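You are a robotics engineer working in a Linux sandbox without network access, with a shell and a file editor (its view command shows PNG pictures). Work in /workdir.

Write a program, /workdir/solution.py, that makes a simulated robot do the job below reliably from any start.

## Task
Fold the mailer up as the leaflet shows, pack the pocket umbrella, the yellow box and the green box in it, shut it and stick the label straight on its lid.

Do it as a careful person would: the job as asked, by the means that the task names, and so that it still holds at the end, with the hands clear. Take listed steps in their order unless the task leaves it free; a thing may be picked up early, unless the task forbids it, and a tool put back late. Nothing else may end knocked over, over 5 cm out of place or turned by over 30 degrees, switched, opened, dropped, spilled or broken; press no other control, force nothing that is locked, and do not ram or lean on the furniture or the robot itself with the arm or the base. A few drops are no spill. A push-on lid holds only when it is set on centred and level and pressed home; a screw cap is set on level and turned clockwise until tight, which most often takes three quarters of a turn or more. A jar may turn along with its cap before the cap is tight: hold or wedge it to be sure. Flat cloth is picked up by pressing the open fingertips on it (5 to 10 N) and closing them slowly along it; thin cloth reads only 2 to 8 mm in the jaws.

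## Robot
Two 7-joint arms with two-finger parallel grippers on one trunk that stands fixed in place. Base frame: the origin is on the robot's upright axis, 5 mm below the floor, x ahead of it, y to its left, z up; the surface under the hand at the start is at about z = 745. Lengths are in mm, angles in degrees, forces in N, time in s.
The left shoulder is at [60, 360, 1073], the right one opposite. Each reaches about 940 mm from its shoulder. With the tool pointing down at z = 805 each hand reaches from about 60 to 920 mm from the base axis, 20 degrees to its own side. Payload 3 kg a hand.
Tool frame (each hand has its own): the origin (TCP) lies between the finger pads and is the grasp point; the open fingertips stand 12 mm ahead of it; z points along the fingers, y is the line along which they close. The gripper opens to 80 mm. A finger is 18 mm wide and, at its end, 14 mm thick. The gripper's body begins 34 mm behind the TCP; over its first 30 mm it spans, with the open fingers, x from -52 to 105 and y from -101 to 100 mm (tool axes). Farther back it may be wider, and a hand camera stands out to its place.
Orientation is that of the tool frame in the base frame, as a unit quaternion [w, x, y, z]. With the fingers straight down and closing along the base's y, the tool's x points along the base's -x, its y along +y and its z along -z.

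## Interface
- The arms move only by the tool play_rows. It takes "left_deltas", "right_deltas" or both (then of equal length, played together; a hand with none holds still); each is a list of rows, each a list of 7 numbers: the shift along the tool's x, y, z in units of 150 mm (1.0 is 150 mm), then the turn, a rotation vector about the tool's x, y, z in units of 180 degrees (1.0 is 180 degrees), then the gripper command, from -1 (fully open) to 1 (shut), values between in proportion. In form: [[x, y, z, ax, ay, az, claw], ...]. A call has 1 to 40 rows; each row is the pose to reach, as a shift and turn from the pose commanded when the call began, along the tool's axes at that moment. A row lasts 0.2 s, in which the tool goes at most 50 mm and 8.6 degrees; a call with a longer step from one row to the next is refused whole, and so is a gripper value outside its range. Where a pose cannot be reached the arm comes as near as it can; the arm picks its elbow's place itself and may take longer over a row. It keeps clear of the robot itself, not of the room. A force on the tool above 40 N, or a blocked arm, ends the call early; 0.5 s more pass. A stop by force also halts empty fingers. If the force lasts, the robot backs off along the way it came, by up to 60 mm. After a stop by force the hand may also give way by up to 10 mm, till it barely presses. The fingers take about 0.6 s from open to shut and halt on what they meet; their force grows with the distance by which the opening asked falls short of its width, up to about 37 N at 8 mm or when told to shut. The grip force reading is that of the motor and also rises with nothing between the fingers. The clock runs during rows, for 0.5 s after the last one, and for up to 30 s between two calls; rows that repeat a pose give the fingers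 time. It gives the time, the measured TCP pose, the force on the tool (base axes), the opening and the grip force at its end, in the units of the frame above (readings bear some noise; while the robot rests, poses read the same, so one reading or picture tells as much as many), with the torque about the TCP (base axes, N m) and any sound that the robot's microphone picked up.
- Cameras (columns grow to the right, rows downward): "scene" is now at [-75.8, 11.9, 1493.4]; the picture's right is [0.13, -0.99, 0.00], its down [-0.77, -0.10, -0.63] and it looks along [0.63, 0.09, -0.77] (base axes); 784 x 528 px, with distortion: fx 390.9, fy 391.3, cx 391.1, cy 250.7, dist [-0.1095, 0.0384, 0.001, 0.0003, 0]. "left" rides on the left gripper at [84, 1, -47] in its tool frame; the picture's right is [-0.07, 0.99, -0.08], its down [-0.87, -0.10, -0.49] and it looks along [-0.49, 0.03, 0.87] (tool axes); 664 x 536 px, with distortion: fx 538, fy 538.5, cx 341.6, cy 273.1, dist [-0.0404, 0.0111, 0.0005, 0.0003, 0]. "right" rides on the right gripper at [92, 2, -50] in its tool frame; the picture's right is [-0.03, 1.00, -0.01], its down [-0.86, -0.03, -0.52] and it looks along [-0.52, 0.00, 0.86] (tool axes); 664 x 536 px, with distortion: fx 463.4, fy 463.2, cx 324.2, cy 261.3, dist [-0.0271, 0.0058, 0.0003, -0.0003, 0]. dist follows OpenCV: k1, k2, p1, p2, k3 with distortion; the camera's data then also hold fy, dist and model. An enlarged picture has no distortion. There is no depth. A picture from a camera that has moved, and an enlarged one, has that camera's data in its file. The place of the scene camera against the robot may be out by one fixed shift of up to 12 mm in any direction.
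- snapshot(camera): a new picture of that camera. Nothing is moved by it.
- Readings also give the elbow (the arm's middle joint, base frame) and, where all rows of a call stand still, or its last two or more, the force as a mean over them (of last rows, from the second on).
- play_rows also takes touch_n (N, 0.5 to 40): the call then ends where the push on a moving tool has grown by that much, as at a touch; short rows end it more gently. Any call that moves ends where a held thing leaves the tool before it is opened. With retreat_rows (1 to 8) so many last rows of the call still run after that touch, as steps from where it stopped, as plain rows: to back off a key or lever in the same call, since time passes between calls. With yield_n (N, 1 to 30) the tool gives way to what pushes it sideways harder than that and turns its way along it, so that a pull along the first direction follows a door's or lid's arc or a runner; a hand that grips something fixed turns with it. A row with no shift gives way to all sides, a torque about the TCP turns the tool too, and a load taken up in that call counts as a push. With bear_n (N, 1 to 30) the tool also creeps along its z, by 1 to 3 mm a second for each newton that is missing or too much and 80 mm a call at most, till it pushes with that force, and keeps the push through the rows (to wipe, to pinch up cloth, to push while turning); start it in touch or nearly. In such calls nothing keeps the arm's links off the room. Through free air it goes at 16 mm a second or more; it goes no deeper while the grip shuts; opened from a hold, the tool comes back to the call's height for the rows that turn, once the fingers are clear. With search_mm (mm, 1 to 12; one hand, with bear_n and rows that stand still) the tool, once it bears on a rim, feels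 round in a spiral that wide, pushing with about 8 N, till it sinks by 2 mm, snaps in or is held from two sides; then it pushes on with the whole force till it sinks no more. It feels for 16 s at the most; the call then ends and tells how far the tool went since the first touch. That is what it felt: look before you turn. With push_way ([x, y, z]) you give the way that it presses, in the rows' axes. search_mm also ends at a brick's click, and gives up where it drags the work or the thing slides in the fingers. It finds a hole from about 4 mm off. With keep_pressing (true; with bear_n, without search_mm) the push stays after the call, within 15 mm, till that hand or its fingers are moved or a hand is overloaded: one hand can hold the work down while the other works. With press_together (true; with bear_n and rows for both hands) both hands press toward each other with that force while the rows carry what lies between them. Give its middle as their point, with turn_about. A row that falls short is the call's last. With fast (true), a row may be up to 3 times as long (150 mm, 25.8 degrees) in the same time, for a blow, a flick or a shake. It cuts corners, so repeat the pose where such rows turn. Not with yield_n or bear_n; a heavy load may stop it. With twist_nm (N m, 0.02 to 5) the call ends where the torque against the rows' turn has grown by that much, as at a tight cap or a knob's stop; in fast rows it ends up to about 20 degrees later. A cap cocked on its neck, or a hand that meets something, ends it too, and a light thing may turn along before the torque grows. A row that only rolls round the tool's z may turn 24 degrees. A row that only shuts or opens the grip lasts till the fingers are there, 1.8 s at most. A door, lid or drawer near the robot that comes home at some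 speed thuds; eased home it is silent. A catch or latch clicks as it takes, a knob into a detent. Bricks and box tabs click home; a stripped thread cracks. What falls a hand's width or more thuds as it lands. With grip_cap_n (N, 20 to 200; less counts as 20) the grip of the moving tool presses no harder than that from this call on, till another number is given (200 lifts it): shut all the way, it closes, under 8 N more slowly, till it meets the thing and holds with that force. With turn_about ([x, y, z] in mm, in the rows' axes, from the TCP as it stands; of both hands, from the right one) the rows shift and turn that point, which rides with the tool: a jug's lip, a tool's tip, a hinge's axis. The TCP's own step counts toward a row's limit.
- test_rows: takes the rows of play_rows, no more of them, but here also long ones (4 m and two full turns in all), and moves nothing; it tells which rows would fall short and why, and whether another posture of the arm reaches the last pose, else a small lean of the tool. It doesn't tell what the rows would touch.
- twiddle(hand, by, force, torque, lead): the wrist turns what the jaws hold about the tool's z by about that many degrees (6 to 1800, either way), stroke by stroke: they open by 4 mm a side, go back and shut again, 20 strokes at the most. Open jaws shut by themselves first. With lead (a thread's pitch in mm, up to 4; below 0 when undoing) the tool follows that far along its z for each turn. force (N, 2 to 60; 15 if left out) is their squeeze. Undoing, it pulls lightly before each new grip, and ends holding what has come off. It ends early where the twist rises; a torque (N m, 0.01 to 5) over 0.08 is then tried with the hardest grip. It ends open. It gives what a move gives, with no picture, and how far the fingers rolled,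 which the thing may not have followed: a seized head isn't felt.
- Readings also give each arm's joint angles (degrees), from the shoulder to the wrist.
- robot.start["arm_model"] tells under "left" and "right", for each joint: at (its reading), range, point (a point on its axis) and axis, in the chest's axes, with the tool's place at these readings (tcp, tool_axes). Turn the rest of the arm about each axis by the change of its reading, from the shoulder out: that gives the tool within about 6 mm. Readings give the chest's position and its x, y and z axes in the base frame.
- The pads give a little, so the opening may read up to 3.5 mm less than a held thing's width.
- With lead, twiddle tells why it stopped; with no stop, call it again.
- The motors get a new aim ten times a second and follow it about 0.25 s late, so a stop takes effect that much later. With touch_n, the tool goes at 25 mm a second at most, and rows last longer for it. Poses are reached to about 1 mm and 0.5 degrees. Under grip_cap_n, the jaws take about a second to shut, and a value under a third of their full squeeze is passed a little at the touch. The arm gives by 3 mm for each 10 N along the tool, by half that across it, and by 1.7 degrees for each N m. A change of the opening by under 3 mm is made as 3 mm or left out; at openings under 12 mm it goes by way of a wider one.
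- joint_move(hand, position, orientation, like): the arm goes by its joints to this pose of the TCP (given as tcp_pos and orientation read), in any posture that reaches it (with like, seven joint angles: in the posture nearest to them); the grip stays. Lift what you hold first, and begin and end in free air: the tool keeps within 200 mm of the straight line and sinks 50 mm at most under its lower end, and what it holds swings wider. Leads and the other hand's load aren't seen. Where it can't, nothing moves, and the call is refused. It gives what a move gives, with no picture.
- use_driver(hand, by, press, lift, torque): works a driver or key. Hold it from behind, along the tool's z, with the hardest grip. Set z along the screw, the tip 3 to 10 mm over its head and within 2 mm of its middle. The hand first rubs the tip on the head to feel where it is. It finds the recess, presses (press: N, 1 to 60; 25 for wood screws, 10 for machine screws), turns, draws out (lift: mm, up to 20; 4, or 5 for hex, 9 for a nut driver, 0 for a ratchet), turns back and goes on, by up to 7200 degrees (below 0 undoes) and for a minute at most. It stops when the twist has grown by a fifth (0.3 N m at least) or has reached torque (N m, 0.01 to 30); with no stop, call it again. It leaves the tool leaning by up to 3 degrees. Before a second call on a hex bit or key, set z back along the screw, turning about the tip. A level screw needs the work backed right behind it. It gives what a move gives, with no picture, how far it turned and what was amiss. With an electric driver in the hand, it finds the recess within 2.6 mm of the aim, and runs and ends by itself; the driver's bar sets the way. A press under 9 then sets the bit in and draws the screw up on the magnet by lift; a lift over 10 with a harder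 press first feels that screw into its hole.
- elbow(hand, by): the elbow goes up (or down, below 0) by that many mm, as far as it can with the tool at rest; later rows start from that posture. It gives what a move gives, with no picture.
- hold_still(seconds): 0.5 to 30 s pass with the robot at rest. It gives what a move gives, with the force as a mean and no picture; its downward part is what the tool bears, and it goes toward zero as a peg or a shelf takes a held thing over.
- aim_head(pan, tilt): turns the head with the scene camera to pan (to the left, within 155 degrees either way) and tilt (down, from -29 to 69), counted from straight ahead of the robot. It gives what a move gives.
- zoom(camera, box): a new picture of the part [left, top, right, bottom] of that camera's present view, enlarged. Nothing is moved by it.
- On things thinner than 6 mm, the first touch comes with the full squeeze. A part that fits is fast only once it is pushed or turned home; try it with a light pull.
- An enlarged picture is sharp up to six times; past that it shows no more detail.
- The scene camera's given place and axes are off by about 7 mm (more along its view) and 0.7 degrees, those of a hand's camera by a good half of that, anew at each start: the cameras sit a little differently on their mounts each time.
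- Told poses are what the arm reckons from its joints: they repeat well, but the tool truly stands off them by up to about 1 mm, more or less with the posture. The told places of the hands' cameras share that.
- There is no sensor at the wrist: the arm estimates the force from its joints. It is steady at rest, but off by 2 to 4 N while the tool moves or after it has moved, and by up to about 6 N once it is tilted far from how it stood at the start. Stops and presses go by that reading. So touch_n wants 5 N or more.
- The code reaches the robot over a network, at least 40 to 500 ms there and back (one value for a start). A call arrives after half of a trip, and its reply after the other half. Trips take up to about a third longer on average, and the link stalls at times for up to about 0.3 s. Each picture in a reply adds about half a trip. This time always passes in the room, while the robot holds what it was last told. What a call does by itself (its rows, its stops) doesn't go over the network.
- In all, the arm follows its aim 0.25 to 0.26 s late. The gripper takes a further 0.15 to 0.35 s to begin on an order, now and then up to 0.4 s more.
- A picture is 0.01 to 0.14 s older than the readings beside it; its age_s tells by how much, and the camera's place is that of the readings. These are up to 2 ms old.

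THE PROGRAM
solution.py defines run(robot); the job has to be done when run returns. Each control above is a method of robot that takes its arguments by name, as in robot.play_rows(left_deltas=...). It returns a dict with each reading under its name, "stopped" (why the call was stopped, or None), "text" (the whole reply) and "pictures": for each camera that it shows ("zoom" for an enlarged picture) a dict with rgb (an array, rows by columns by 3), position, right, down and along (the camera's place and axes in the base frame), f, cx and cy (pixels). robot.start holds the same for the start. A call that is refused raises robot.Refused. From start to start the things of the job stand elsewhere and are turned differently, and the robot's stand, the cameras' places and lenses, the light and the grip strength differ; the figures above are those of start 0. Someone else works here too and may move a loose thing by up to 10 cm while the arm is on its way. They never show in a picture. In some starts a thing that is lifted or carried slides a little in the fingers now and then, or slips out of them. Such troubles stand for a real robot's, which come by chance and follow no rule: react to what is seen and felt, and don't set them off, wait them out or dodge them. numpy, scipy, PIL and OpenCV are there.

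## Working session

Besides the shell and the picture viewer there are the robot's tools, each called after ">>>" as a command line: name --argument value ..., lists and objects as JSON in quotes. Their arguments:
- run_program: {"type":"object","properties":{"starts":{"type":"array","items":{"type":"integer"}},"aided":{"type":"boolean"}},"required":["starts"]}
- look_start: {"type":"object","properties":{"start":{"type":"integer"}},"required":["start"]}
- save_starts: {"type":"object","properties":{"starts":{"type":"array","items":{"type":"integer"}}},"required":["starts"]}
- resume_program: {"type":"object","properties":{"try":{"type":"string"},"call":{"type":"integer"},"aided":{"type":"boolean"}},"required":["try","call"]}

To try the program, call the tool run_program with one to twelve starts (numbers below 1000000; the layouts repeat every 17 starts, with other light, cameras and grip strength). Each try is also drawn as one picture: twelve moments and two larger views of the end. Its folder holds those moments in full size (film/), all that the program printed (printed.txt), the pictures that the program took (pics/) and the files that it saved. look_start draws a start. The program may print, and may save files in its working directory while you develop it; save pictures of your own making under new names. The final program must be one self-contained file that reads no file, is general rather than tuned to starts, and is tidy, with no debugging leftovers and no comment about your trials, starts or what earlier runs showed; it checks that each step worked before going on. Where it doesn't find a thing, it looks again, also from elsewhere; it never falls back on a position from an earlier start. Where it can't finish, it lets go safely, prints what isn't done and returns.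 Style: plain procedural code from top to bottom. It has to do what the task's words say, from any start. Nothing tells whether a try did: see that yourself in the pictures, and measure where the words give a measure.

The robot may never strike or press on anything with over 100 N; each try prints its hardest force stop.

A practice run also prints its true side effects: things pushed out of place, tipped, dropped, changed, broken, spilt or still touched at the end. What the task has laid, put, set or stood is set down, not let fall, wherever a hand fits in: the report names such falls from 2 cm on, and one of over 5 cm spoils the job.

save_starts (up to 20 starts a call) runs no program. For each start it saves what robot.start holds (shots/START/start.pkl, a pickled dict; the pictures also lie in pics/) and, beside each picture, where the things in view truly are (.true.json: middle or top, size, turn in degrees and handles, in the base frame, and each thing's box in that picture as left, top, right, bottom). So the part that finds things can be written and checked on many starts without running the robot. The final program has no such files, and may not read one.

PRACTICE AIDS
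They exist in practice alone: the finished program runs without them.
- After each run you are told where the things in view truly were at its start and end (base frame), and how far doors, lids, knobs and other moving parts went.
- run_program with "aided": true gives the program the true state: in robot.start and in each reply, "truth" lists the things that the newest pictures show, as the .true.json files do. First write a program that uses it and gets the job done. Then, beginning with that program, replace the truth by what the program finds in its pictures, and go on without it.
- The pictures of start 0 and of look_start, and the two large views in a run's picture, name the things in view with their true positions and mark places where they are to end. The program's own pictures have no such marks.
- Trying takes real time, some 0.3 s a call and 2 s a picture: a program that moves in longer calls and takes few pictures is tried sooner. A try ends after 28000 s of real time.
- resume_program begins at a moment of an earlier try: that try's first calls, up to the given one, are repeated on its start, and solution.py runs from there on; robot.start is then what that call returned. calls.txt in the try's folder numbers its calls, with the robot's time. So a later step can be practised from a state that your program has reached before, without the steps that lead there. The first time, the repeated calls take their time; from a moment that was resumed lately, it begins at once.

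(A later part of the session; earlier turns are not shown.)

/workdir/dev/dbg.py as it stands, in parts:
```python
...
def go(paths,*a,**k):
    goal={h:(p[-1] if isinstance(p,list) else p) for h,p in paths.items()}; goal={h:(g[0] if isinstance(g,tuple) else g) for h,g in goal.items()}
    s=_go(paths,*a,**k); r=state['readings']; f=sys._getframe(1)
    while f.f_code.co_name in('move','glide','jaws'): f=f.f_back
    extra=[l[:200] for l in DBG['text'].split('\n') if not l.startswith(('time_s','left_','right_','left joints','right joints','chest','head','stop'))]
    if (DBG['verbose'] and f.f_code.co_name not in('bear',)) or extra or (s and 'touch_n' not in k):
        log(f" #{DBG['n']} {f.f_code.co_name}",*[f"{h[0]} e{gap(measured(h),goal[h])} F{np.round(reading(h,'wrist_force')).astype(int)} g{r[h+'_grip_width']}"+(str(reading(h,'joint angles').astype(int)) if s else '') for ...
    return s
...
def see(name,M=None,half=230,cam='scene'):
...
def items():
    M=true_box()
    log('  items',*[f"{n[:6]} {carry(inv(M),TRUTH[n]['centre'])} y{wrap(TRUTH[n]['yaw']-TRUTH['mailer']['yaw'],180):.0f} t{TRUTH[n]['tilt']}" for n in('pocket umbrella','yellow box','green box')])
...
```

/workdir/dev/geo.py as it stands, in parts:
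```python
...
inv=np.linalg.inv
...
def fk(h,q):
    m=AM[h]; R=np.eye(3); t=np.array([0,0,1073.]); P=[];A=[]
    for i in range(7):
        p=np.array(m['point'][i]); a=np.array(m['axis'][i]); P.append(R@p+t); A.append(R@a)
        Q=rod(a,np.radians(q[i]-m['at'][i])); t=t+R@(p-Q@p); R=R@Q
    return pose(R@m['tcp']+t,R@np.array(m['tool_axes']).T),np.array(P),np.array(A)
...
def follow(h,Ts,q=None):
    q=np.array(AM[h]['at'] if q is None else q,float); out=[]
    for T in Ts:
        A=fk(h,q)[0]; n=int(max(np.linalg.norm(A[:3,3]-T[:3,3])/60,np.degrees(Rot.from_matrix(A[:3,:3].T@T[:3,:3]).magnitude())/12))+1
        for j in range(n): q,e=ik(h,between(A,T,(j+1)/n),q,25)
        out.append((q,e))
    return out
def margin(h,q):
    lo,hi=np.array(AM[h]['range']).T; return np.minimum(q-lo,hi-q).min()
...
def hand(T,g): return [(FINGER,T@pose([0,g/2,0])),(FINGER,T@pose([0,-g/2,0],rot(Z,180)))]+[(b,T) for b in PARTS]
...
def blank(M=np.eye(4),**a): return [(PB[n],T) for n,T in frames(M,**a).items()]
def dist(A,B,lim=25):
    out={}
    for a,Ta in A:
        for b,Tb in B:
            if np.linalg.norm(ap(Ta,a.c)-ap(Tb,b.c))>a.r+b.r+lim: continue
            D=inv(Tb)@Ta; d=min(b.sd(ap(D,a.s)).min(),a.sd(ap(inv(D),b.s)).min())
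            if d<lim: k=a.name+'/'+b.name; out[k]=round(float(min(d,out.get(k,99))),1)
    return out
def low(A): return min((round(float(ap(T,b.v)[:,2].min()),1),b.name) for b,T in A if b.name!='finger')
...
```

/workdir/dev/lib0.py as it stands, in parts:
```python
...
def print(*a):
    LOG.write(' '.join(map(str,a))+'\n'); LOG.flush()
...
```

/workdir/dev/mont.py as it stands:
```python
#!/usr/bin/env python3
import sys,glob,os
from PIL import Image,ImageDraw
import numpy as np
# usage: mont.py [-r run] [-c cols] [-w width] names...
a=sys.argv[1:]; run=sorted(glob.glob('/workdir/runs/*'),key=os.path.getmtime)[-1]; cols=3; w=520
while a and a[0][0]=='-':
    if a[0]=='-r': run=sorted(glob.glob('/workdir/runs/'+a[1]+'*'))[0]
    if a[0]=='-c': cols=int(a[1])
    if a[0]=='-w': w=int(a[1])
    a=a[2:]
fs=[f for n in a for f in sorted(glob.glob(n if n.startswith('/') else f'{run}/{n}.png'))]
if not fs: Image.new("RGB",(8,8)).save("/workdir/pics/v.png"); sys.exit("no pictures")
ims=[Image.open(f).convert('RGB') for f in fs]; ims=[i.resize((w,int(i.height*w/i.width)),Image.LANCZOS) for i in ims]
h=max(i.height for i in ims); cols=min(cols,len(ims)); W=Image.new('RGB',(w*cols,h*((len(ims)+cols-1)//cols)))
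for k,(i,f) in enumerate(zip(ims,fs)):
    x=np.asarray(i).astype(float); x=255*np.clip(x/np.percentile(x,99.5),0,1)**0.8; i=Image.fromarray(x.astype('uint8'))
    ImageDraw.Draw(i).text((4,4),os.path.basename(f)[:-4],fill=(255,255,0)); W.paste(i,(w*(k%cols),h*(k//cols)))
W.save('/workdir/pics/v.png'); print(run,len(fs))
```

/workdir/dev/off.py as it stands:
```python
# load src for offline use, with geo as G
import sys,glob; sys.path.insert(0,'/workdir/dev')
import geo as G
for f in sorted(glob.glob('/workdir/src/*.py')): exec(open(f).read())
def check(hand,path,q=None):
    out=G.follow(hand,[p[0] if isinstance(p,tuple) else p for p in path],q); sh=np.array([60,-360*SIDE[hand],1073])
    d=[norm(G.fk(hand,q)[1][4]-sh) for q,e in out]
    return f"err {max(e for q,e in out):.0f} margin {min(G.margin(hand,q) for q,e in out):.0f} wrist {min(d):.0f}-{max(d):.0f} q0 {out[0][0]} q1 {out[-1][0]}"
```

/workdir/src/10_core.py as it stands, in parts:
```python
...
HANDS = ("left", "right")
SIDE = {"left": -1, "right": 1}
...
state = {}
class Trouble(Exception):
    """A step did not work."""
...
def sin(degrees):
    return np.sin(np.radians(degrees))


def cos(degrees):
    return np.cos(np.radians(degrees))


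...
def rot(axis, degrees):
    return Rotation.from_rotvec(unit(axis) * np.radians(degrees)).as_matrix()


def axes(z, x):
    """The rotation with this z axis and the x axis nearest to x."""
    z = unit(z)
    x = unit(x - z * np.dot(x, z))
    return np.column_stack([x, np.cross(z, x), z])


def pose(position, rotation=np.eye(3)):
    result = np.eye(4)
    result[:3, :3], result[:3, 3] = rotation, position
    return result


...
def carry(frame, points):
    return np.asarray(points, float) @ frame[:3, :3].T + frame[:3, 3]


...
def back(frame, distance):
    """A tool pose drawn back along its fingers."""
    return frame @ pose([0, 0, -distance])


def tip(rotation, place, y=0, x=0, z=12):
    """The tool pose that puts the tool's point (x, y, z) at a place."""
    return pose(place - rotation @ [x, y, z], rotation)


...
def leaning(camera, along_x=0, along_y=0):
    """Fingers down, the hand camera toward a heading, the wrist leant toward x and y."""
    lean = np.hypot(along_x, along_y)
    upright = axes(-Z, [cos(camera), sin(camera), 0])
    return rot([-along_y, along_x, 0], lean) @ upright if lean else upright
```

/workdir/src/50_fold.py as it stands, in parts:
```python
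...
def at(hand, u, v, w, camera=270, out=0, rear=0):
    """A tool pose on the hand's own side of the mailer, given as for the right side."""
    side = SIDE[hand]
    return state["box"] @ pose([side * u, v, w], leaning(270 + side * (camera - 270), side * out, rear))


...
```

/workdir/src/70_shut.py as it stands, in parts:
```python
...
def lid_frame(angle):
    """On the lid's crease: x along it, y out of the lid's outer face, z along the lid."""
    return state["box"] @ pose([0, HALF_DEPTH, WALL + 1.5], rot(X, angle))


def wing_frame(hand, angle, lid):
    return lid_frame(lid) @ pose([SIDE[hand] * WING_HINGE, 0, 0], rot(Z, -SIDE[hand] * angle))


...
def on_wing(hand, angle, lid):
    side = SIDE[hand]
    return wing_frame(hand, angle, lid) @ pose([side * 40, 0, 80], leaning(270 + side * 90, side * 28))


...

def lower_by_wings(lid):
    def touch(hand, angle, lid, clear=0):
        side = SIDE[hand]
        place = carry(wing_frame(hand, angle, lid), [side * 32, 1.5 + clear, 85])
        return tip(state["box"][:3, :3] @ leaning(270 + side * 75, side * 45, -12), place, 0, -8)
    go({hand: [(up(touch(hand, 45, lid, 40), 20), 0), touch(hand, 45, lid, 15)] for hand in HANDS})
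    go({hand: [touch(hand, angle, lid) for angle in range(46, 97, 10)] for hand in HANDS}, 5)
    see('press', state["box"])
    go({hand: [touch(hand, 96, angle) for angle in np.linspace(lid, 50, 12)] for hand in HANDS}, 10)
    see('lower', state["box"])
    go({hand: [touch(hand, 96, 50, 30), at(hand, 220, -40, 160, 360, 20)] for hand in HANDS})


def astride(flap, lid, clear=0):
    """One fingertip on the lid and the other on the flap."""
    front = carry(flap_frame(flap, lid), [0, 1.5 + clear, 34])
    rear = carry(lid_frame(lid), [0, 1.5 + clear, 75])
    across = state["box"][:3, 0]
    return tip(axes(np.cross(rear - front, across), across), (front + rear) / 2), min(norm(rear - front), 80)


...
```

```bash
cd /workdir; cat dev/e21.py dev/e19.py; ls runs | tail -5; dev/lg 068; dev/lg 067; cat dev/geo.py; python3 dev/mont.py -r 067 -c 2 -w 600 '[0-9]*'
```

```text
def run(robot):
    begin(robot)
    state['box']=M=pose([440,90,747],rot(Z,-85)); state['opening']['left']=0
    go({'left':[in_tray("left", -6, -30, 45, 3),in_tray("left", -6, -30, 18, 3)]},6)
    for v in(-25,-20,-15,-10,-5,0):
        s=go({'left':in_tray("left", -6, v, 18+(v+30)/15, 3+(v+30)/15)},3); r=robot.snapshot(camera='left'); note(r); note(robot.snapshot(camera='scene'))
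        log(reading('left','wrist_torque'),reading('right','wrist_force'),TRUTH['mailer']['centre'],TRUTH['pocket umbrella']['centre'],TRUTH['pocket umbrella']['tilt'])
        if v in(-25,-15,-5): see('x',cam='left')
        if s: break
def probe(h,u,v,w0,cam=270):
    DBG['verbose']=False
    glide(h,[at(h,u,v,85,cam),at(h,u,v,w0+12,cam)],20)
    for i in range(16):
        go({h:up(aim(h),-2)},2)
        if measured(h)[2,3]-aim(h)[2,3]>2.0: break
    p=carry(inv(state['box'])@measured(h),[0,0,12]); log('probe',u,v,p,reading(h,'wrist_force'))
    go({h:at(h,u,v,85,cam)}); settle(h)
def run(robot):
    begin(robot); hand='right'
    state['box']=M=box=pose([440,91,747],rot(Z,-85))
    glide(hand,(at(hand,102,-50,100),0))
    probe(hand,70,-64,64)
    for v,w in((-49,62),(-41,62),(-33,62),(-25,60),(-17,60),(-9,58),(0,54),(20,60)): probe(hand,102,v,w)
    angles('a',M)
    probe(hand,140,-95,8)
064_start14
065_start14
066_start14
067_start14
068_start14
/workdir/runs/068_start14
 #2 lower_by_wings l e[0.5 0.6] F[ 2 -1 -2] g0.0 r e[0.4 0.3] F[-1 -2  0] g0.0  
 #3 lower_by_wings l e[0.3 0.7] F[ 1  2 -2] g0.0 r e[0.6 0.3] F[-2 -5 -1] g0.0  
#5 pic 01press wL=101.7 lid=-8.6 wR=102.6 flap=58.1 [([485.0, 10.0, 748.0], -90.0, 0)]
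 #6 lower_by_wings l e[0.5 0.7] F[ 2 -1  0] g0.0 r e[0.5 0.3] F[-2 -2  0] g0.0  
#7 pic 02lower wL=56.4 wR=56.3 [([479.0, 9.0, 748.0], -90.0, 0)]
 #8 lower_by_wings l e[0.4 0.6] F[-1  0  0] g0.0 r e[0.7 0.4] F[ 0 -1 -2] g0.0  
#9 pic 03free wL=56.4 wR=56.3 [([479.0, 9.0, 748.0], -90.0, 0)]
#12 ang free wL=56.4 wR=56.3 [([479.0, 9.0, 748.0], -90.0, 0)]
/workdir/runs/067_start14
 #2 hold_tray l e[0.9 0.5] F[1 0 0] g24.0  
 #3 hold_tray l e[0.6 0.5] F[ 1 -1  1] g24.0  
 #4 hold_tray l e[0.7 0.5] F[ 1 -1  0] g2.9  
 #5 crease_flap r e[0.5 0.2] F[-2 -2  0] g38.9  
 #6 crease_flap r e[0.6 0.2] F[-2 -5  0] g38.9  
 #7 crease_flap r e[0.5 0.2] F[-2 -5  0] g2.8  
 #8 crease_flap r e[1.  0.3] F[-3 -4  4] g2.8  
#10 pic 01flap lid=-25.5 flap=109.5 [([491.0, 10.0, 748.0], -90.0, 0)]
 #11 crease_flap r e[0.6 0.3] F[-3 -4 -1] g2.8  
 #12 crease_flap r e[0.7 0.4] F[-3 -3 -2] g29.8  
 #13 crease_flap r e[0.9 0.2] F[-1 -3 -1] g29.8  
 #14 leave_tray l e[1.2 0.2] F[ 1 -3  4] g2.9  
 #15 leave_tray l e[1.4 0. ] F[1 0 0] g23.9  
 #16 leave_tray l e[0.2 0.2] F[ 1  0 -2] g23.9  
#17 pic 02free flap=58.2 [([492.0, 10.0, 748.0], -90.0, 0)]
 #18 crease_wings l e[0.7 0.4] F[1 1 0] g39.8 r e[0.5 0.3] F[-1 -2  0] g40.2  
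 #19 crease_wings l e[0.1 0.4] F[ 1 -2  0] g39.8 r e[0.2 0.2] F[-1 -2  0] g40.2  
 #20 crease_wings l e[0.3 0.4] F[ 1 -2  0] g2.8 r e[0.5 0.2] F[-1 -3  0] g2.8  
 #21 both l e[4.5 1. ] F[ 3  8 -2] g2.9 r e[5.  3.1] F[ -3 -11   6] g5.0  
#22 pic 03wing wL=31.2 lid=-12.9 wR=88.5 flap=52.3 [([491.0, 12.0, 750.0], -90.0, 1)]
 #23 both l e[5.1 3. ] F[-2 13  8] g4.9 r e[4.2 0.9] F[  2 -10  -1] g3.0  
#24 pic 04wing wL=88.2 lid=-12.8 wR=47.9 flap=51.6 [([490.0, 7.0, 750.0], -89.0, 1)]
 #25 both l e[1.1 0.4] F[2 1 2] g2.8 r e[0.5 0.3] F[ 1 -4  2] g2.8  
#26 pic 05wing wL=52.0 wR=52.2 [([491.0, 10.0, 748.0], -90.0, 0)]
 #27 crease_wings l e[1.4 0.7] F[ 1 -1  0] g29.8 r e[0.4 0.2] F[ 1 -2  0] g29.8  
 #28 crease_wings l e[0.8 0.7] F[ 0  1 -1] g29.8 r e[0.3 0.2] F[ 0 -1 -3] g29.8  
#29 pic 06free wL=45.3 wR=45.5 flap=58.2 [([490.0, 10.0, 748.0], -90.0, 0)]
#32 ang free wL=45.3 wR=45.5 flap=58.2 [([490.0, 10.0, 748.0], -90.0, 0)]
# offline kinematics, collision model and drawing
import numpy as np, pickle, cv2
from PIL import Image
from scipy.spatial import ConvexHull
from scipy.spatial.transform import Rotation as Rot
X,Y,Z=np.eye(3)
def unit(v): v=np.asarray(v,float); return v/np.linalg.norm(v)
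def rot(axis,deg): return Rot.from_rotvec(unit(axis)*np.radians(deg)).as_matrix()
def pose(p,R=None):
    T=np.eye(4); T[:3,3]=p
    if R is not None: T[:3,:3]=R
    return T
def axes(z,x):
    z=unit(z); x=np.asarray(x,float); x=unit(x-z*(x@z)); return np.column_stack([x,np.cross(z,x),z])
def tip(R,p,y,x=0,z=12): return pose(np.asarray(p,float)-R@[x,y,z],R)
def sin(a): return np.sin(np.radians(a))
def cos(a): return np.cos(np.radians(a))
def up(T,d): return pose([0,0,d])@T
def ap(T,P): return np.asarray(P,float)@T[:3,:3].T+T[:3,3]
def about(p,axis,deg): R=rot(axis,deg); return pose(np.asarray(p,float)-R@p,R)
def between(A,B,s):
    rv=Rot.from_matrix(A[:3,:3].T@B[:3,:3]).as_rotvec()
    return pose(A[:3,3]*(1-s)+B[:3,3]*s,A[:3,:3]@Rot.from_rotvec(rv*s).as_matrix())
inv=np.linalg.inv
DOWN=axes([0,0,-1],[-1,0,0])
AM=pickle.load(open('/workdir/shots/0/start.pkl','rb'))['arm_model']
def rod(a,t):
    K=np.array([[0,-a[2],a[1]],[a[2],0,-a[0]],[-a[1],a[0],0]]); return np.eye(3)+np.sin(t)*K+(1-np.cos(t))*K@K
def fk(h,q):
    m=AM[h]; R=np.eye(3); t=np.array([0,0,1073.]); P=[];A=[]
    for i in range(7):
        p=np.array(m['point'][i]); a=np.array(m['axis'][i]); P.append(R@p+t); A.append(R@a)
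        Q=rod(a,np.radians(q[i]-m['at'][i])); t=t+R@(p-Q@p); R=R@Q
    return pose(R@m['tcp']+t,R@np.array(m['tool_axes']).T),np.array(P),np.array(A)
QREF=np.array([10,10,0,120,0,50,-45.])
def ik(h,T,q0=None,n=60,pull=0.0):
    lo,hi=np.array(AM[h]['range']).T; q=np.array(AM[h]['at'] if q0 is None else q0,float)
    for k in range(n):
        F,P,A=fk(h,q); e=np.r_[(T[:3,3]-F[:3,3])/300,Rot.from_matrix(T[:3,:3]@F[:3,:3].T).as_rotvec()]
        if np.linalg.norm(e)<1e-3 and k: break
        J=np.vstack([np.cross(A,F[:3,3]-P).T/300,A.T]); w=np.ones(7)
        for _ in range(2):
            Jw=J*w; dq=w*(Jw.T@np.linalg.solve(Jw@Jw.T+1e-3*np.eye(6),e))
            w=np.where(((q>=hi-1)&(dq>0))|((q<=lo+1)&(dq<0)),0,w)
            if w.all(): break
        dq=np.degrees(dq); q=np.clip(q+dq*min(1,15/max(1e-9,np.abs(dq).max())),lo+1,hi-1)
    return q,np.linalg.norm(e)*300
def follow(h,Ts,q=None):
    q=np.array(AM[h]['at'] if q is None else q,float); out=[]
    for T in Ts:
        A=fk(h,q)[0]; n=int(max(np.linalg.norm(A[:3,3]-T[:3,3])/60,np.degrees(Rot.from_matrix(A[:3,:3].T@T[:3,:3]).magnitude())/12))+1
        for j in range(n): q,e=ik(h,between(A,T,(j+1)/n),q,25)
        out.append((q,e))
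    return out
def margin(h,q):
    lo,hi=np.array(AM[h]['range']).T; return np.minimum(q-lo,hi-q).min()
def box(x,y,z): return [(a,b,c) for a in x for b in y for c in z]
def cyl(r,z0,z1): return [(r*cos(a),r*sin(a),z) for a in range(0,360,30) for z in (z0,z1)]
class Body:
    def __init__(s,name,pts,step=6):
        pts=np.array(pts,float); H=ConvexHull(pts); s.name=name; s.eq=np.unique(np.round(H.equations,5),axis=0); s.v=pts[H.vertices]; s.tri=pts[H.simplices]; s.n=H.equations[:,:3]
        S=[]
        for a,b,c in s.tri:
            k=int(max(np.linalg.norm(a-b),np.linalg.norm(a-c),np.linalg.norm(b-c))/step)+1
            S+=[a+(b-a)*i/k+(c-a)*j/k for i in range(k+1) for j in range(k+1-i)]
        S=np.array(S); _,ix=np.unique(np.round(S/(step*.7)),axis=0,return_index=True); s.s=np.vstack([s.v,S[ix]])
        s.c=s.v.mean(0); s.r=np.linalg.norm(s.v-s.c,axis=1).max()
    def sd(s,P): return (P@s.eq[:,:3].T+s.eq[:,3]).max(1)
FINGER=Body('finger',box((-8,8),(0,12.5),(12,))+box((-9,9),(0,14),(9,))+box((-10.5,10.5),(0,26),(-22,-34)),3)
PARTS=[Body('body',box((-16,16),(-95,95),(-34,))+box((-19,19),(-101,101),(-42,))+box((-24,24),(-101,101),(-103,))+box((-32,32),(-30,30),(-90,-103))),
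 Body('box',box((-52,-18),(-70,70),(-42,-80))),Body('cam',box((75,105),(-14,14),(-34,-64))),Body('stalk',box((30,),(-5,5),(-80,-92))+box((80,),(-5,5),(-50,-62))),
 Body('wrist',cyl(45,-100,-155)+box((-30,30),(-88,88),(-105,-135)),10),Body('link6',cyl(52,-155,-255),12)]
def hand(T,g): return [(FINGER,T@pose([0,g/2,0])),(FINGER,T@pose([0,-g/2,0],rot(Z,180)))]+[(b,T) for b in PARTS]
FORE=Body('fore',cyl(58,-50,440),25); UPPER=Body('upper',cyl(65,-60,380),25)
def arm(h,q):
    F,P,A=fk(h,q); f=lambda a,b:pose(a,axes(b-a,[.3,.5,.8]))
    return [(FORE,f(P[4],P[3])),(UPPER,f(P[3],P[0]))]
def plate(name,poly):
    b=Body(name,[(u,v,w) for u,v in poly for w in (0,3)],40); P=np.array(poly,float)
    b.s=np.array([[*(a+(c-a)*t),w] for a,c in zip(P,np.roll(P,-1,0)) for t in np.linspace(0,1,int(np.linalg.norm(c-a)/5)+2)[:-1] for w in (0,3)]); return b
def rect(u0,u1,v0,v1): return [(u0,v0),(u1,v0),(u1,v1),(u0,v1)]
PAN={'base':(None,None,None,rect(-103.3,103.3,-61.6,61.6)),'front':('base',(0,-61.6),-X,rect(-100,100,-120.5,-61.6)),'back':('base',(0,61.6),X,rect(-100,100,61.6,119.6)),
 'lid':('back',(0,119.6),X,rect(-93,93,119.6,239)),'flap':('lid',(0,239),X,[(-88.5,239),(88.5,239),(88.5,270),(82,285),(66,291.5),(-66,291.5),(-82,285),(-88.5,270)])}
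for s,n in ((1,'R'),(-1,'L')):
    m=lambda P,t=1:[(s*u,t*v) for u,v in P]; ear=[(100,66),(155,66),(158.5,69.5),(158.5,103),(134,117),(100,119.5)]
    PAN['fe'+n]=('front',(s*100,0),-s*Y,m(ear,-1)); PAN['be'+n]=('back',(s*100,0),-s*Y,m(ear))
    PAN['wing'+n]=('lid',(s*91.7,0),-s*Y,m([(92,122),(102,123.5),(112,128),(120,135),(128,145),(136,158),(142,172),(142,216),(92,233)]))
    PAN['out'+n]=('base',(s*103.3,0),-s*Y,m(rect(103.3,161.3,-63.5,63.5))); PAN['top'+n]=('out'+n,(s*161.3,0),-s*Y,m(rect(161.3,168,-60,60)))
    PAN['in'+n]=('top'+n,(s*168,0),-s*Y,m([(168,-60),(225,-57),(225,57),(168,60)]))
PB={n:plate(n,p[3]) for n,p in PAN.items()}
def frames(M=np.eye(4),**a):
    F={'base':M}
    for n,(par,p,ax,_) in PAN.items():
        if par: F[n]=F[par]@about([*p,1.5],ax,a.get(n,a.get(n[:-1],0)))
    return F
def blank(M=np.eye(4),**a): return [(PB[n],T) for n,T in frames(M,**a).items()]
def dist(A,B,lim=25):
    out={}
    for a,Ta in A:
        for b,Tb in B:
            if np.linalg.norm(ap(Ta,a.c)-ap(Tb,b.c))>a.r+b.r+lim: continue
            D=inv(Tb)@Ta; d=min(b.sd(ap(D,a.s)).min(),a.sd(ap(inv(D),b.s)).min())
            if d<lim: k=a.name+'/'+b.name; out[k]=round(float(min(d,out.get(k,99))),1)
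    return out
def low(A): return min((round(float(ap(T,b.v)[:,2].min()),1),b.name) for b,T in A if b.name!='finger')
def draw(items,view=(1,1.6,-1),centre=(0,0,60),scale=1.2,size=(520,440),text=''):
    d=unit(view); r=unit(np.cross(d,Z)) if abs(d[2])<.99 else X; dn=np.cross(d,r); W,H=size
    im=np.full((H,W,3),255,'u1'); zb=np.full((H,W),1e9); idb=np.zeros((H,W),int)
    for k,(b,T) in enumerate(items):
        col=np.array((200,160,110) if b.name in PAN else (90,90,220) if b.name=='finger' else (190,190,190))
        if b.name[:2] in('fe','be','wi','fl'): col=np.array((230,120,90))
        for t,n in zip(ap(T,b.tri)-centre,b.n@T[:3,:3].T):
            if n@d>-1e-3: continue
            p=np.c_[W/2+scale*t@r,H/2+scale*t@dn]; m=np.zeros((H,W),'u1'); cv2.fillConvexPoly(m,np.round(p*8).astype('i4'),1,shift=3)
            yy,xx=np.nonzero(m); z=(n@t[0]-(n@r)*(xx-W/2)/scale-(n@dn)*(yy-H/2)/scale)/(n@d); z=np.clip(z,(t@d).min(),(t@d).max()); ok=z<zb[yy,xx]
            zb[yy[ok],xx[ok]]=z[ok]; im[yy[ok],xx[ok]]=col*(.65+.35*abs(n@unit([.3,-.5,.8]))); idb[yy[ok],xx[ok]]=k+1
    im[1:][idb[1:]!=idb[:-1]]=40; im[:,1:][idb[:,1:]!=idb[:,:-1]]=40
    if abs(d[2])<.01: y=int(H/2+scale*centre[2]); cv2.line(im,(0,y),(W,y),(0,150,0))
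    cv2.putText(im,text,(4,14),0,.45,(0,0,0)); return im
def show(ims,cols=3):
    ims=list(ims); ims+=[ims[0]*0+255]*(-len(ims)%cols)
    Image.fromarray(np.vstack([np.hstack(ims[i:i+cols]) for i in range(0,len(ims),cols)])).save('/workdir/pics/v.png')
def leaning(cam,lu=0,lv=0):
    l=np.hypot(lu,lv); return (rot([-lv,lu,0],l) if l else np.eye(3))@axes(-Z,[cos(cam),sin(cam),0])
np.set_printoptions(precision=0,suppress=True,linewidth=200)
/workdir/runs/067_start14 6
```

View /workdir/pics/v.png

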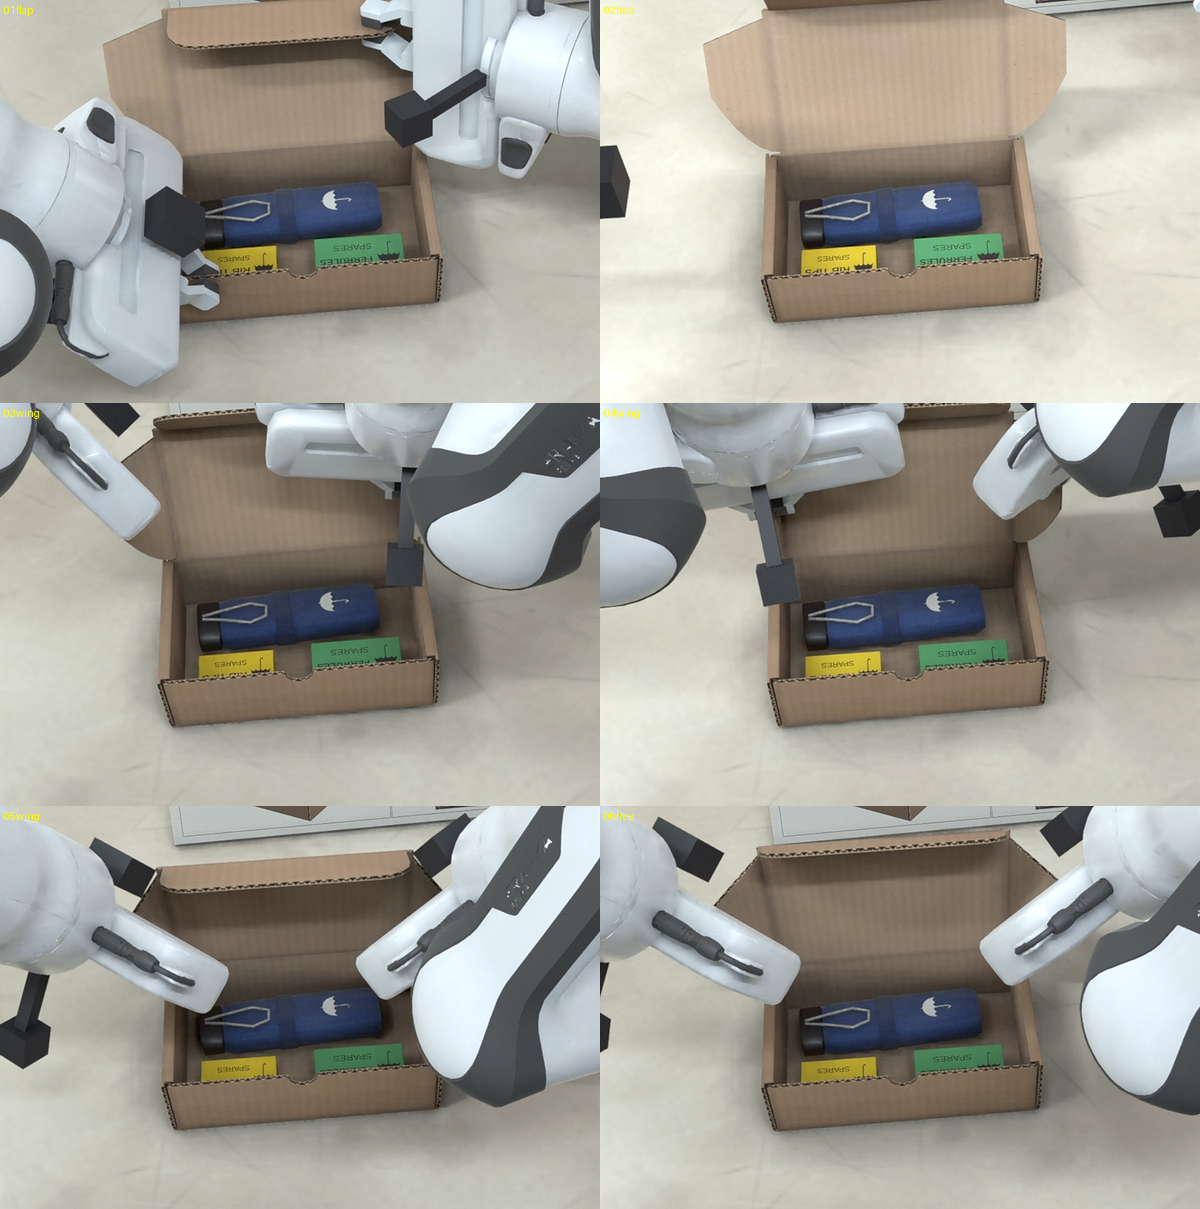

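```bash
cd /workdir; python3 - <<'E'
import json,glob
for n in range(17):
    for f in sorted(glob.glob(f'shots/{n}/pics/*scene*.true.json')):
        T=json.load(open(f)); T=T if isinstance(T,list) else T.get('things',T)
        print(n,[(t['name'],t['size']) for t in T if t['name'] in('mailer','pocket umbrella','label')])
E
cat > dev/t11.py <<'E'
exec(open('/workdir/dev/off.py').read())
state['box']=M=pose([490,10,747],rot(Z,-90))
def ow(hand,angle,lid,L,s,flip,e=40):
    side=SIDE[hand]
    return wing_frame(hand, angle, lid) @ pose([side * e, 0, s], leaning(270 + side * (270 if flip else 90), side * L))
def B(lid,flap,wL,wR): return G.blank(M,front=90,back=90,fe=90,be=90,out=90,top=90,lid=lid,flap=flap,wingL=wL,wingR=wR,**{'in':90})
for flip in(0,1):
  for L,s in((28,80),(28,66),(35,66),(20,60)):
    keys=[(0,-27),(30,-10),(60,-10),(92,-10),(92,15),(92,35),(92,45)]
    path=[at('right',230,60,220,330,20)]+([at('right',230,60,220,440,20)] if flip else [])+[ow('right',a,l,L,s,flip) for a,l in keys]
    out=G.follow('right',path)
    print(flip,L,s,[(int(e),int(G.margin('right',q)),int(norm(G.fk('right',q)[1][4]-[60,-360,1073]))) for q,e in out[-7:]],out[-7][0])
    for (a,l),T in zip(keys,path[-7:]):
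        d={k:v for k,v in G.dist(G.hand(T,3),B(l,60,50,a),6).items() if k!='finger/wingR'}
        if d and (a,l) in((0,-27),(92,35),(92,45)): print('    ',a,l,d,G.low(G.hand(T,3)))
E
python3 dev/t11.py
```

```text
0 [('mailer', [206.0, 123.0, 3.0]), ('pocket umbrella', [147.0, 49.0, 26.0]), ('label', [60.0, 90.0, 0.0])]
1 [('mailer', [206.0, 123.0, 3.0]), ('pocket umbrella', [147.0, 49.0, 26.0]), ('label', [60.0, 90.0, 0.0])]
2 [('mailer', [206.0, 123.0, 3.0]), ('pocket umbrella', [147.0, 49.0, 26.0]), ('label', [60.0, 90.0, 0.0])]
3 [('mailer', [206.0, 123.0, 3.0]), ('pocket umbrella', [147.0, 49.0, 26.0]), ('label', [60.0, 90.0, 0.0])]
4 [('mailer', [206.0, 123.0, 3.0]), ('pocket umbrella', [147.0, 49.0, 26.0]), ('label', [60.0, 90.0, 0.0])]
5 [('mailer', [206.0, 123.0, 3.0]), ('pocket umbrella', [147.0, 49.0, 26.0]), ('label', [60.0, 90.0, 0.0])]
6 [('mailer', [206.0, 123.0, 3.0]), ('pocket umbrella', [147.0, 49.0, 26.0]), ('label', [60.0, 90.0, 0.0])]
7 [('mailer', [206.0, 123.0, 3.0]), ('pocket umbrella', [147.0, 49.0, 26.0]), ('label', [60.0, 90.0, 0.0])]
8 [('mailer', [206.0, 123.0, 3.0]), ('pocket umbrella', [147.0, 49.0, 26.0]), ('label', [60.0, 90.0, 0.0])]
9 [('mailer', [206.0, 123.0, 3.0]), ('pocket umbrella', [147.0, 49.0, 26.0]), ('label', [60.0, 90.0, 0.0])]
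10 [('mailer', [206.0, 123.0, 3.0]), ('pocket umbrella', [147.0, 49.0, 26.0]), ('label', [60.0, 90.0, 0.0])]
11 [('mailer', [206.0, 123.0, 3.0]), ('pocket umbrella', [147.0, 49.0, 26.0]), ('label', [60.0, 90.0, 0.0])]
12 [('mailer', [206.0, 123.0, 3.0]), ('pocket umbrella', [147.0, 49.0, 26.0]), ('label', [60.0, 90.0, 0.0])]
13 [('mailer', [206.0, 123.0, 3.0]), ('pocket umbrella', [147.0, 49.0, 26.0]), ('label', [60.0, 90.0, 0.0])]
14 [('mailer', [206.0, 123.0, 3.0]), ('pocket umbrella', [147.0, 49.0, 26.0]), ('label', [60.0, 90.0, 0.0])]
15 [('mailer', [206.0, 123.0, 3.0]), ('pocket umbrella', [147.0, 49.0, 26.0]), ('label', [60.0, 90.0, 0.0])]
16 [('mailer', [206.0, 123.0, 3.0]), ('pocket umbrella', [147.0, 49.0, 26.0]), ('label', [60.0, 90.0, 0.0])]
0 28 80 [(0, 66, 550), (0, 39, 427), (0, 33, 395), (0, 35, 406), (0, 16, 340), (0, 5, 328), (0, 8, 338)] [ 12.  30.   4. 107.  36.  66. -90.]
     92 35 {'body/flap': -1.6, 'box/flap': -12.4} (770.7, 'cam')
     92 45 {'body/flap': -1.6, 'box/flap': -12.4} (744.0, 'cam')
0 28 66 [(0, 65, 545), (0, 39, 427), (0, 33, 397), (0, 35, 405), (0, 14, 347), (0, 1, 350), (0, 2, 369)] [ 12.  30.   4. 109.  36.  64. -91.]
     0 -27 {'body/wingR': 2.3} (841.8, 'cam')
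     92 35 {'body/flap': 1.8, 'body/wingR': 2.3, 'box/flap': -15.5} (759.3, 'cam')
     92 45 {'finger/topR': 5.3, 'body/flap': 1.8, 'body/wingR': 2.3, 'box/flap': -15.5, 'cam/front': 4.3, 'cam/outR': 4.3} (734.1, 'cam')
0 35 66 [(0, 63, 538), (0, 39, 426), (0, 32, 408), (0, 35, 404), (0, 2, 373), (0, 2, 357), (0, 4, 380)] [ 10.  30.   4. 110.  43.  64. -96.]
     0 -27 {'body/wingR': 3.2} (830.1, 'cam')
     92 35 {'body/wingR': 3.2, 'box/flap': -12.1, 'cam/front': 3.1, 'cam/feR': 5.1, 'cam/outR': 3.5} (750.4, 'cam')
     92 45 {'body/front': 5.1, 'body/feR': 5.6, 'body/wingR': 3.2, 'body/outR': 5.6, 'body/topR': 4.6, 'box/flap': -12.1, 'cam/base': -0.7, 'cam/front': -2.0, 'cam/feR': -0.8, 'cam/outR': 0.3, 'cam/inR': 2.6} (727.1, 'cam')
0 20 60 [(0, 66, 551), (0, 41, 436), (0, 36, 412), (0, 38, 424), (0, 21, 358), (0, 4, 340), (0, 4, 346)] [ 14.  31.   4. 107.  28.  65. -85.]
     0 -27 {'body/wingR': -3.7, 'box/lid': 4.1, 'box/wingR': 4.6} (840.4, 'body')
     92 35 {'body/flap': -8.0, 'body/wingR': -3.7, 'box/lid': 1.6, 'box/flap': -15.0, 'box/wingR': 4.6} (766.0, 'cam')
     92 45 {'finger/outR': 1.5, 'finger/topR': 0.1, 'finger/inR': 1.6, 'body/flap': -8.0, 'body/wingR': -3.7, 'box/lid': 1.6, 'box/flap': -15.0, 'box/wingR': 4.6} (739.6, 'cam')
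1 28 80 [(11, 1, 556), (0, 9, 446), (0, 16, 426), (0, 23, 442), (0, 28, 370), (0, 15, 339), (0, 7, 336)] [ -51.   98.   90.  106.  -62.   83. -208.]
     92 35 {'body/flap': -1.6} (820.5, 'box')
     92 45 {'body/flap': -1.6} (795.7, 'box')
1 28 66 [(12, 1, 550), (0, 9, 445), (0, 16, 425), (0, 22, 440), (0, 29, 375), (0, 13, 347), (0, 4, 346)] [ -52.   98.   88.  107.  -62.   81. -208.]
     0 -27 {'body/wingR': 2.3, 'cam/flap': 1.7} (842.2, 'body')
     92 35 {'body/flap': 1.9, 'body/wingR': 2.3, 'box/front': 4.9, 'box/outR': 5.9} (809.0, 'box')
     92 45 {'finger/topR': 5.3, 'body/flap': 1.9, 'body/wingR': 2.3, 'box/front': -1.6, 'box/feR': 1.4, 'box/outR': -0.4, 'box/topR': 2.4, 'box/inR': 2.4} (785.8, 'box')
1 35 66 [(20, 1, 536), (0, 11, 434), (0, 19, 411), (0, 24, 425), (0, 27, 365), (0, 8, 345), (0, 1, 348)] [ -55.   98.   86.  111.  -60.   74. -208.]
     0 -27 {'body/wingR': 3.2, 'cam/flap': 4.9} (837.6, 'box')
     92 35 {'body/wingR': 3.2, 'box/front': 0.2, 'box/feR': 2.7, 'box/outR': 1.7, 'box/topR': 4.1, 'box/inR': 4.0} (801.8, 'box')
     92 45 {'body/front': 5.1, 'body/feR': 5.5, 'body/wingR': 3.2, 'body/outR': 5.8, 'body/topR': 4.7, 'box/front': -5.2, 'box/feR': -2.1, 'box/outR': -4.0, 'box/topR': -0.9, 'box/inR': -0.6} (779.3, 'box')
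1 20 60 [(5, 1, 564), (0, 7, 461), (0, 13, 444), (0, 18, 458), (0, 24, 388), (0, 18, 356), (0, 8, 351)] [ -48.   98.   90.  104.  -65.   89. -208.]
     0 -27 {'body/wingR': -3.7, 'cam/lid': -0.2, 'cam/flap': -1.5} (840.4, 'body')
     92 35 {'body/flap': -8.0, 'body/wingR': -3.7, 'stalk/flap': 3.0} (812.8, 'box')
     92 45 {'finger/outR': 1.5, 'finger/topR': 0.1, 'finger/inR': 1.6, 'body/flap': -8.0, 'body/wingR': -3.7, 'box/front': -2.1, 'box/feR': 0.5, 'box/outR': -1.2, 'box/topR': 1.3, 'box/inR': 1.8, 'stalk/flap': 3.0} (789.6, 'box')
```

```bash
cd /workdir; python3 - <<'E'
import re
s=open('src/70_shut.py').read()
i=s.index('def lower_by_wings'); j=s.index('def astride')
s=s[:i]+'''def round_wing(hand, wing, lid, clear=0, along=80):
    """One fingertip on the wing and the other behind the lid."""
    side = SIDE[hand]
    front = carry(inv(lid_frame(lid)) @ wing_frame(hand, wing, lid), [side * 33, 1.5, along])
    across = np.array([-side * sin(38), cos(38), 0])
    opening = (1.5 + clear - front[1]) / across[1]
    fingers = -np.array([side * cos(38) * cos(25), sin(38) * cos(25), sin(25)])
    return lid_frame(lid) @ tip(axes(fingers, Z), front + across * opening / 2, 0, 8), opening


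def lower_by_wings(lid):
    def both(keys, step):
        stopped = go({hand: [round_wing(hand, *key) for key in keys] for hand in HANDS}, step)
        if stopped:
            raise Trouble(stopped)
    first = {hand: round_wing(hand, 25, lid, 8) for hand in HANDS}
    go({hand: [at(hand, 240, 70, 230, 320, 35), (back(first[hand][0], 60), first[hand][1])] for hand in HANDS})
    both([(25, lid, 8)], 15)
    see('press', state["box"])
    both([(wing, lid, 6) for wing in range(35, 96, 10)] + [(96, lid)], 6)
    see('press', state["box"])
    both([(96, angle, 0, 78) for angle in np.linspace(lid, 15, 6)], 10)
    see('lower', state["box"])
    both([(96, angle, 0, 78) for angle in np.linspace(15, 52, 8)], 10)
    see('lower', state["box"])
    go({hand: [round_wing(hand, 80, 50, 6), back(round_wing(hand, 80, 50, 6)[0], 80)] for hand in HANDS})


'''+s[j:]
open('src/70_shut.py','w').write(s)
E
cat > dev/t11.py <<'E'
exec(open('/workdir/dev/off.py').read())
state['box']=M=pose([490,10,747],rot(Z,-90))
def B(lid,flap,wL,wR): return G.blank(M,front=90,back=90,fe=90,be=90,out=90,top=90,lid=lid,flap=flap,wingL=wL,wingR=wR,**{'in':90})
ims=[]
for hand in HANDS:
  keys=[(25,-12,8),(45,-12,6),(70,-12,6),(96,-12),(96,20),(96,52)]
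  path=[on_wing(hand,52,8),at(hand, 240, 70, 230, 320, 35)]+[round_wing(hand,*k)[0] for k in keys]
  out=G.follow(hand,path)
  print([(int(e),int(G.margin(hand,q)),int(norm(G.fk(hand,q)[1][4]-[60,-360*SIDE[hand],1073]))) for q,e in out],out[2][0])
for k in keys:
  H=G.hand(*round_wing('right',*k)); L=G.hand(*round_wing('left',*k)); b=B(k[1],58,max(45,k[0]),max(45,k[0]))
  print(k,round_wing('right',*k)[1],G.dist(H,b,8),G.dist(H,L))
E
python3 dev/t11.py; dev/mk e20
```

```text
[(0, 10, 324), (0, 38, 428), (0, 35, 588), (0, 35, 583), (0, 35, 580), (0, 35, 577), (0, 47, 467), (0, 27, 367)] [-38.  64.  56.  97.  13.  80.  67.]
[(0, 10, 335), (0, 35, 430), (0, 32, 589), (0, 32, 584), (0, 32, 582), (0, 32, 580), (0, 44, 471), (0, 29, 373)] [-38.  66.  58.  97.  11.  78.  70.]
(25, -12, 8) 28.02873038952344 {} {}
(45, -12, 6) 37.78357525084687 {'finger/lid': 4.8, 'finger/wingR': -1.5} {}
(70, -12, 6) 48.21866465277922 {'finger/lid': 6.0, 'finger/wingR': -0.0} {}
(96, -12) 43.75069132528688 {'finger/lid': -0.0, 'finger/wingR': 0.0} {}
(96, 20) 43.75069132528703 {'finger/lid': -0.0, 'finger/wingR': -0.0} {}
(96, 52) 43.750691325287036 {'finger/lid': 0.0, 'finger/wingR': -0.0, 'finger/topR': 6.6} {}
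```

>>> resume_program --try "067_start14" --call 235 --aided true

```text
start 14: the program ran to its end; ended at 498 s after 16 calls; force stops 0; side effects: none; picture: runs/069_start14/film.png
truly, at the start (base frame, mm): mailer middle [429.0, -67.0, 748.0], turned -90.0 degrees; pocket umbrella middle [711.0, 260.0, 760.0], turned 83.0 degrees; mailer inside top [433.0, -67.0, 750.0], turned -90.0 degrees; yellow box middle [376.0, -401.0, 758.0], turned 104.0 degrees; green box middle [483.0, 343.0, 759.0], turned 50.0 degrees; label middle [503.0, -400.0, 822.0], turned -118.0 degrees; mailer right back ear middle [519.0, -194.0, 748.0], turned to 0.0 degrees (shut 90.0, open 0.0); label feeder middle [537.0, -418.0, 784.0], turned -118.0 degrees; mailer right inner wall middle [430.0, -264.0, 748.0], turned to 0.0 degrees (shut 90.0, open 0.0); mailer right wall top middle [430.0, -232.0, 748.0], turned to 0.0 degrees (shut 90.0, open 0.0); mailer right lid wing middle [610.0, -180.0, 748.0], turned to 0.0 degrees (shut 90.0, open 0.0); mailer right outer wall middle [430.0, -200.0, 748.0], turned to 0.0 degrees (shut 90.0, open 0.0); mailer back wall middle [520.0, -67.0, 748.0], turned to -0.0 degrees (shut 90.0, open 0.0); mailer right front ear middle [340.0, -195.0, 748.0], turned to -0.0 degrees (shut 90.0, open 0.0); mailer lid middle [609.0, -66.0, 748.0], turned to -0.0 degrees (shut 90.0, open 0.0); mailer left back ear middle [518.0, 60.0, 748.0], turned to 0.0 degrees (shut 90.0, open 0.0)
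truly, at the end (base frame, mm): mailer middle [471.0, 9.0, 748.0], turned -90.0 degrees; pocket umbrella middle [498.0, 18.0, 763.0], turned 93.0 degrees; mailer inside top [475.0, 9.0, 750.0], turned -90.0 degrees; yellow box middle [438.0, 60.0, 761.0], turned 90.0 degrees; green box middle [440.0, -35.0, 762.0], turned 90.0 degrees; label middle [504.0, -401.0, 822.0], turned -118.0 degrees; mailer right lid wing middle [495.0, -95.0, 859.0], turned to 55.6 degrees (shut 90.0, open 0.0); mailer left lid wing middle [495.0, 113.0, 859.0], turned to 55.0 degrees (shut 90.0, open 0.0); mailer right wall top middle [471.0, -91.0, 806.0], turned to 89.3 degrees (shut 90.0, open 0.0); mailer left wall top middle [471.0, 109.0, 806.0], turned to 89.9 degrees (shut 90.0, open 0.0); mailer right outer wall middle [471.0, -94.0, 777.0], turned to 89.5 degrees (shut 90.0, open 0.0); mailer left outer wall middle [471.0, 113.0, 777.0], turned to 89.5 degrees (shut 90.0, open 0.0); mailer right back ear middle [505.0, -91.0, 775.0], turned to 89.6 degrees (shut 90.0, open 0.0); mailer left back ear middle [504.0, 109.0, 775.0], turned to 89.6 degrees (shut 90.0, open 0.0); mailer right inner wall middle [471.0, -87.0, 778.0], turned to 90.0 degrees (shut 90.0, open 0.0); mailer left inner wall middle [471.0, 106.0, 778.0], turned to 89.4 degrees (shut 90.0, open 0.0)
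truly, parts that move: mailer right back ear turns from 90 (shut) to 0 (open) degrees: 0 at the start, 0 to 89.6 on the way, 89.6 at the end; mailer right inner wall turns from 90 (shut) to 0 (open) degrees: 0 at the start, 0 to 90 on the way, 90 at the end; mailer right wall top turns from 90 (shut) to 0 (open) degrees: 0 at the start, 0 to 89.3 on the way, 89.3 at the end; mailer right lid wing turns from 90 (shut) to 0 (open) degrees: 0 at the start, 0 to 98.7 on the way, 55.6 at the end; mailer right outer wall turns from 90 (shut) to 0 (open) degrees: 0 at the start, 0 to 89.5 on the way, 89.5 at the end; mailer back wall turns from 90 (shut) to 0 (open) degrees: -0 at the start, -0 to -0 on the way, -0 at the end; mailer right front ear turns from 90 (shut) to 0 (open) degrees: -0 at the start, -0 to -0 on the way, -0 at the end; mailer lid turns from 90 (shut) to 0 (open) degrees: -0 at the start, -6 to 8.2 on the way, 8.2 at the end
```

```bash
cd /workdir; dev/lg; python3 dev/mont.py -c 3 -w 480 '[0-9]*'
```

```text
/workdir/runs/069_start14
 #2 lower_by_wings l e[1.1 0.6] F[ 2 -1 -2] g26.8 r e[0.6 0.4] F[-2 -3  0] g29.8  
 #3 both l e[0.5 0.6] F[ 2 -1 -2] g26.8 r e[0.5 0.4] F[-3 -4  1] g29.8  
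#5 pic 01press wL=45.3 lid=-4.4 wR=45.5 [([490.0, 10.0, 748.0], -90.0, 0)]
 #6 both l e[0.3 0.3] F[ 3  1 -3] g43.4 r e[0.9 0.4] F[-2 -7  0] g44.4  
#7 pic 02press wL=100.7 lid=-6.0 wR=98.7 flap=58.2 [([488.0, 10.0, 748.0], -90.0, 0)]
 #8 both l e[0.4 0.6] F[ 3  0 -1] g43.4 r e[0.7 0.5] F[-1 -4  0] g43.4  
#9 pic 03lower wL=95.6 lid=8.2 wR=96.9 flap=58.1 [([483.0, 9.0, 748.0], -90.0, 0)]
 #10 both l e[1.  0.5] F[1 0 1] g43.6 r e[0.8 0.3] F[ 0 -5  1] g43.6  
#11 pic 04lower wL=96.0 wR=96.7 [([480.0, 9.0, 748.0], -90.0, 0)]
 #12 lower_by_wings l e[0.4 0.5] F[ 1 -1  0] g50.5 r e[0.6 0.2] F[-1 -1 -1] g50.6  
#13 pic 05free wL=55.0 wR=55.6 [([471.0, 9.0, 748.0], -90.0, 0)]
#16 ang free wL=55.0 wR=55.6 [([471.0, 9.0, 748.0], -90.0, 0)]
/workdir/runs/069_start14 5
```

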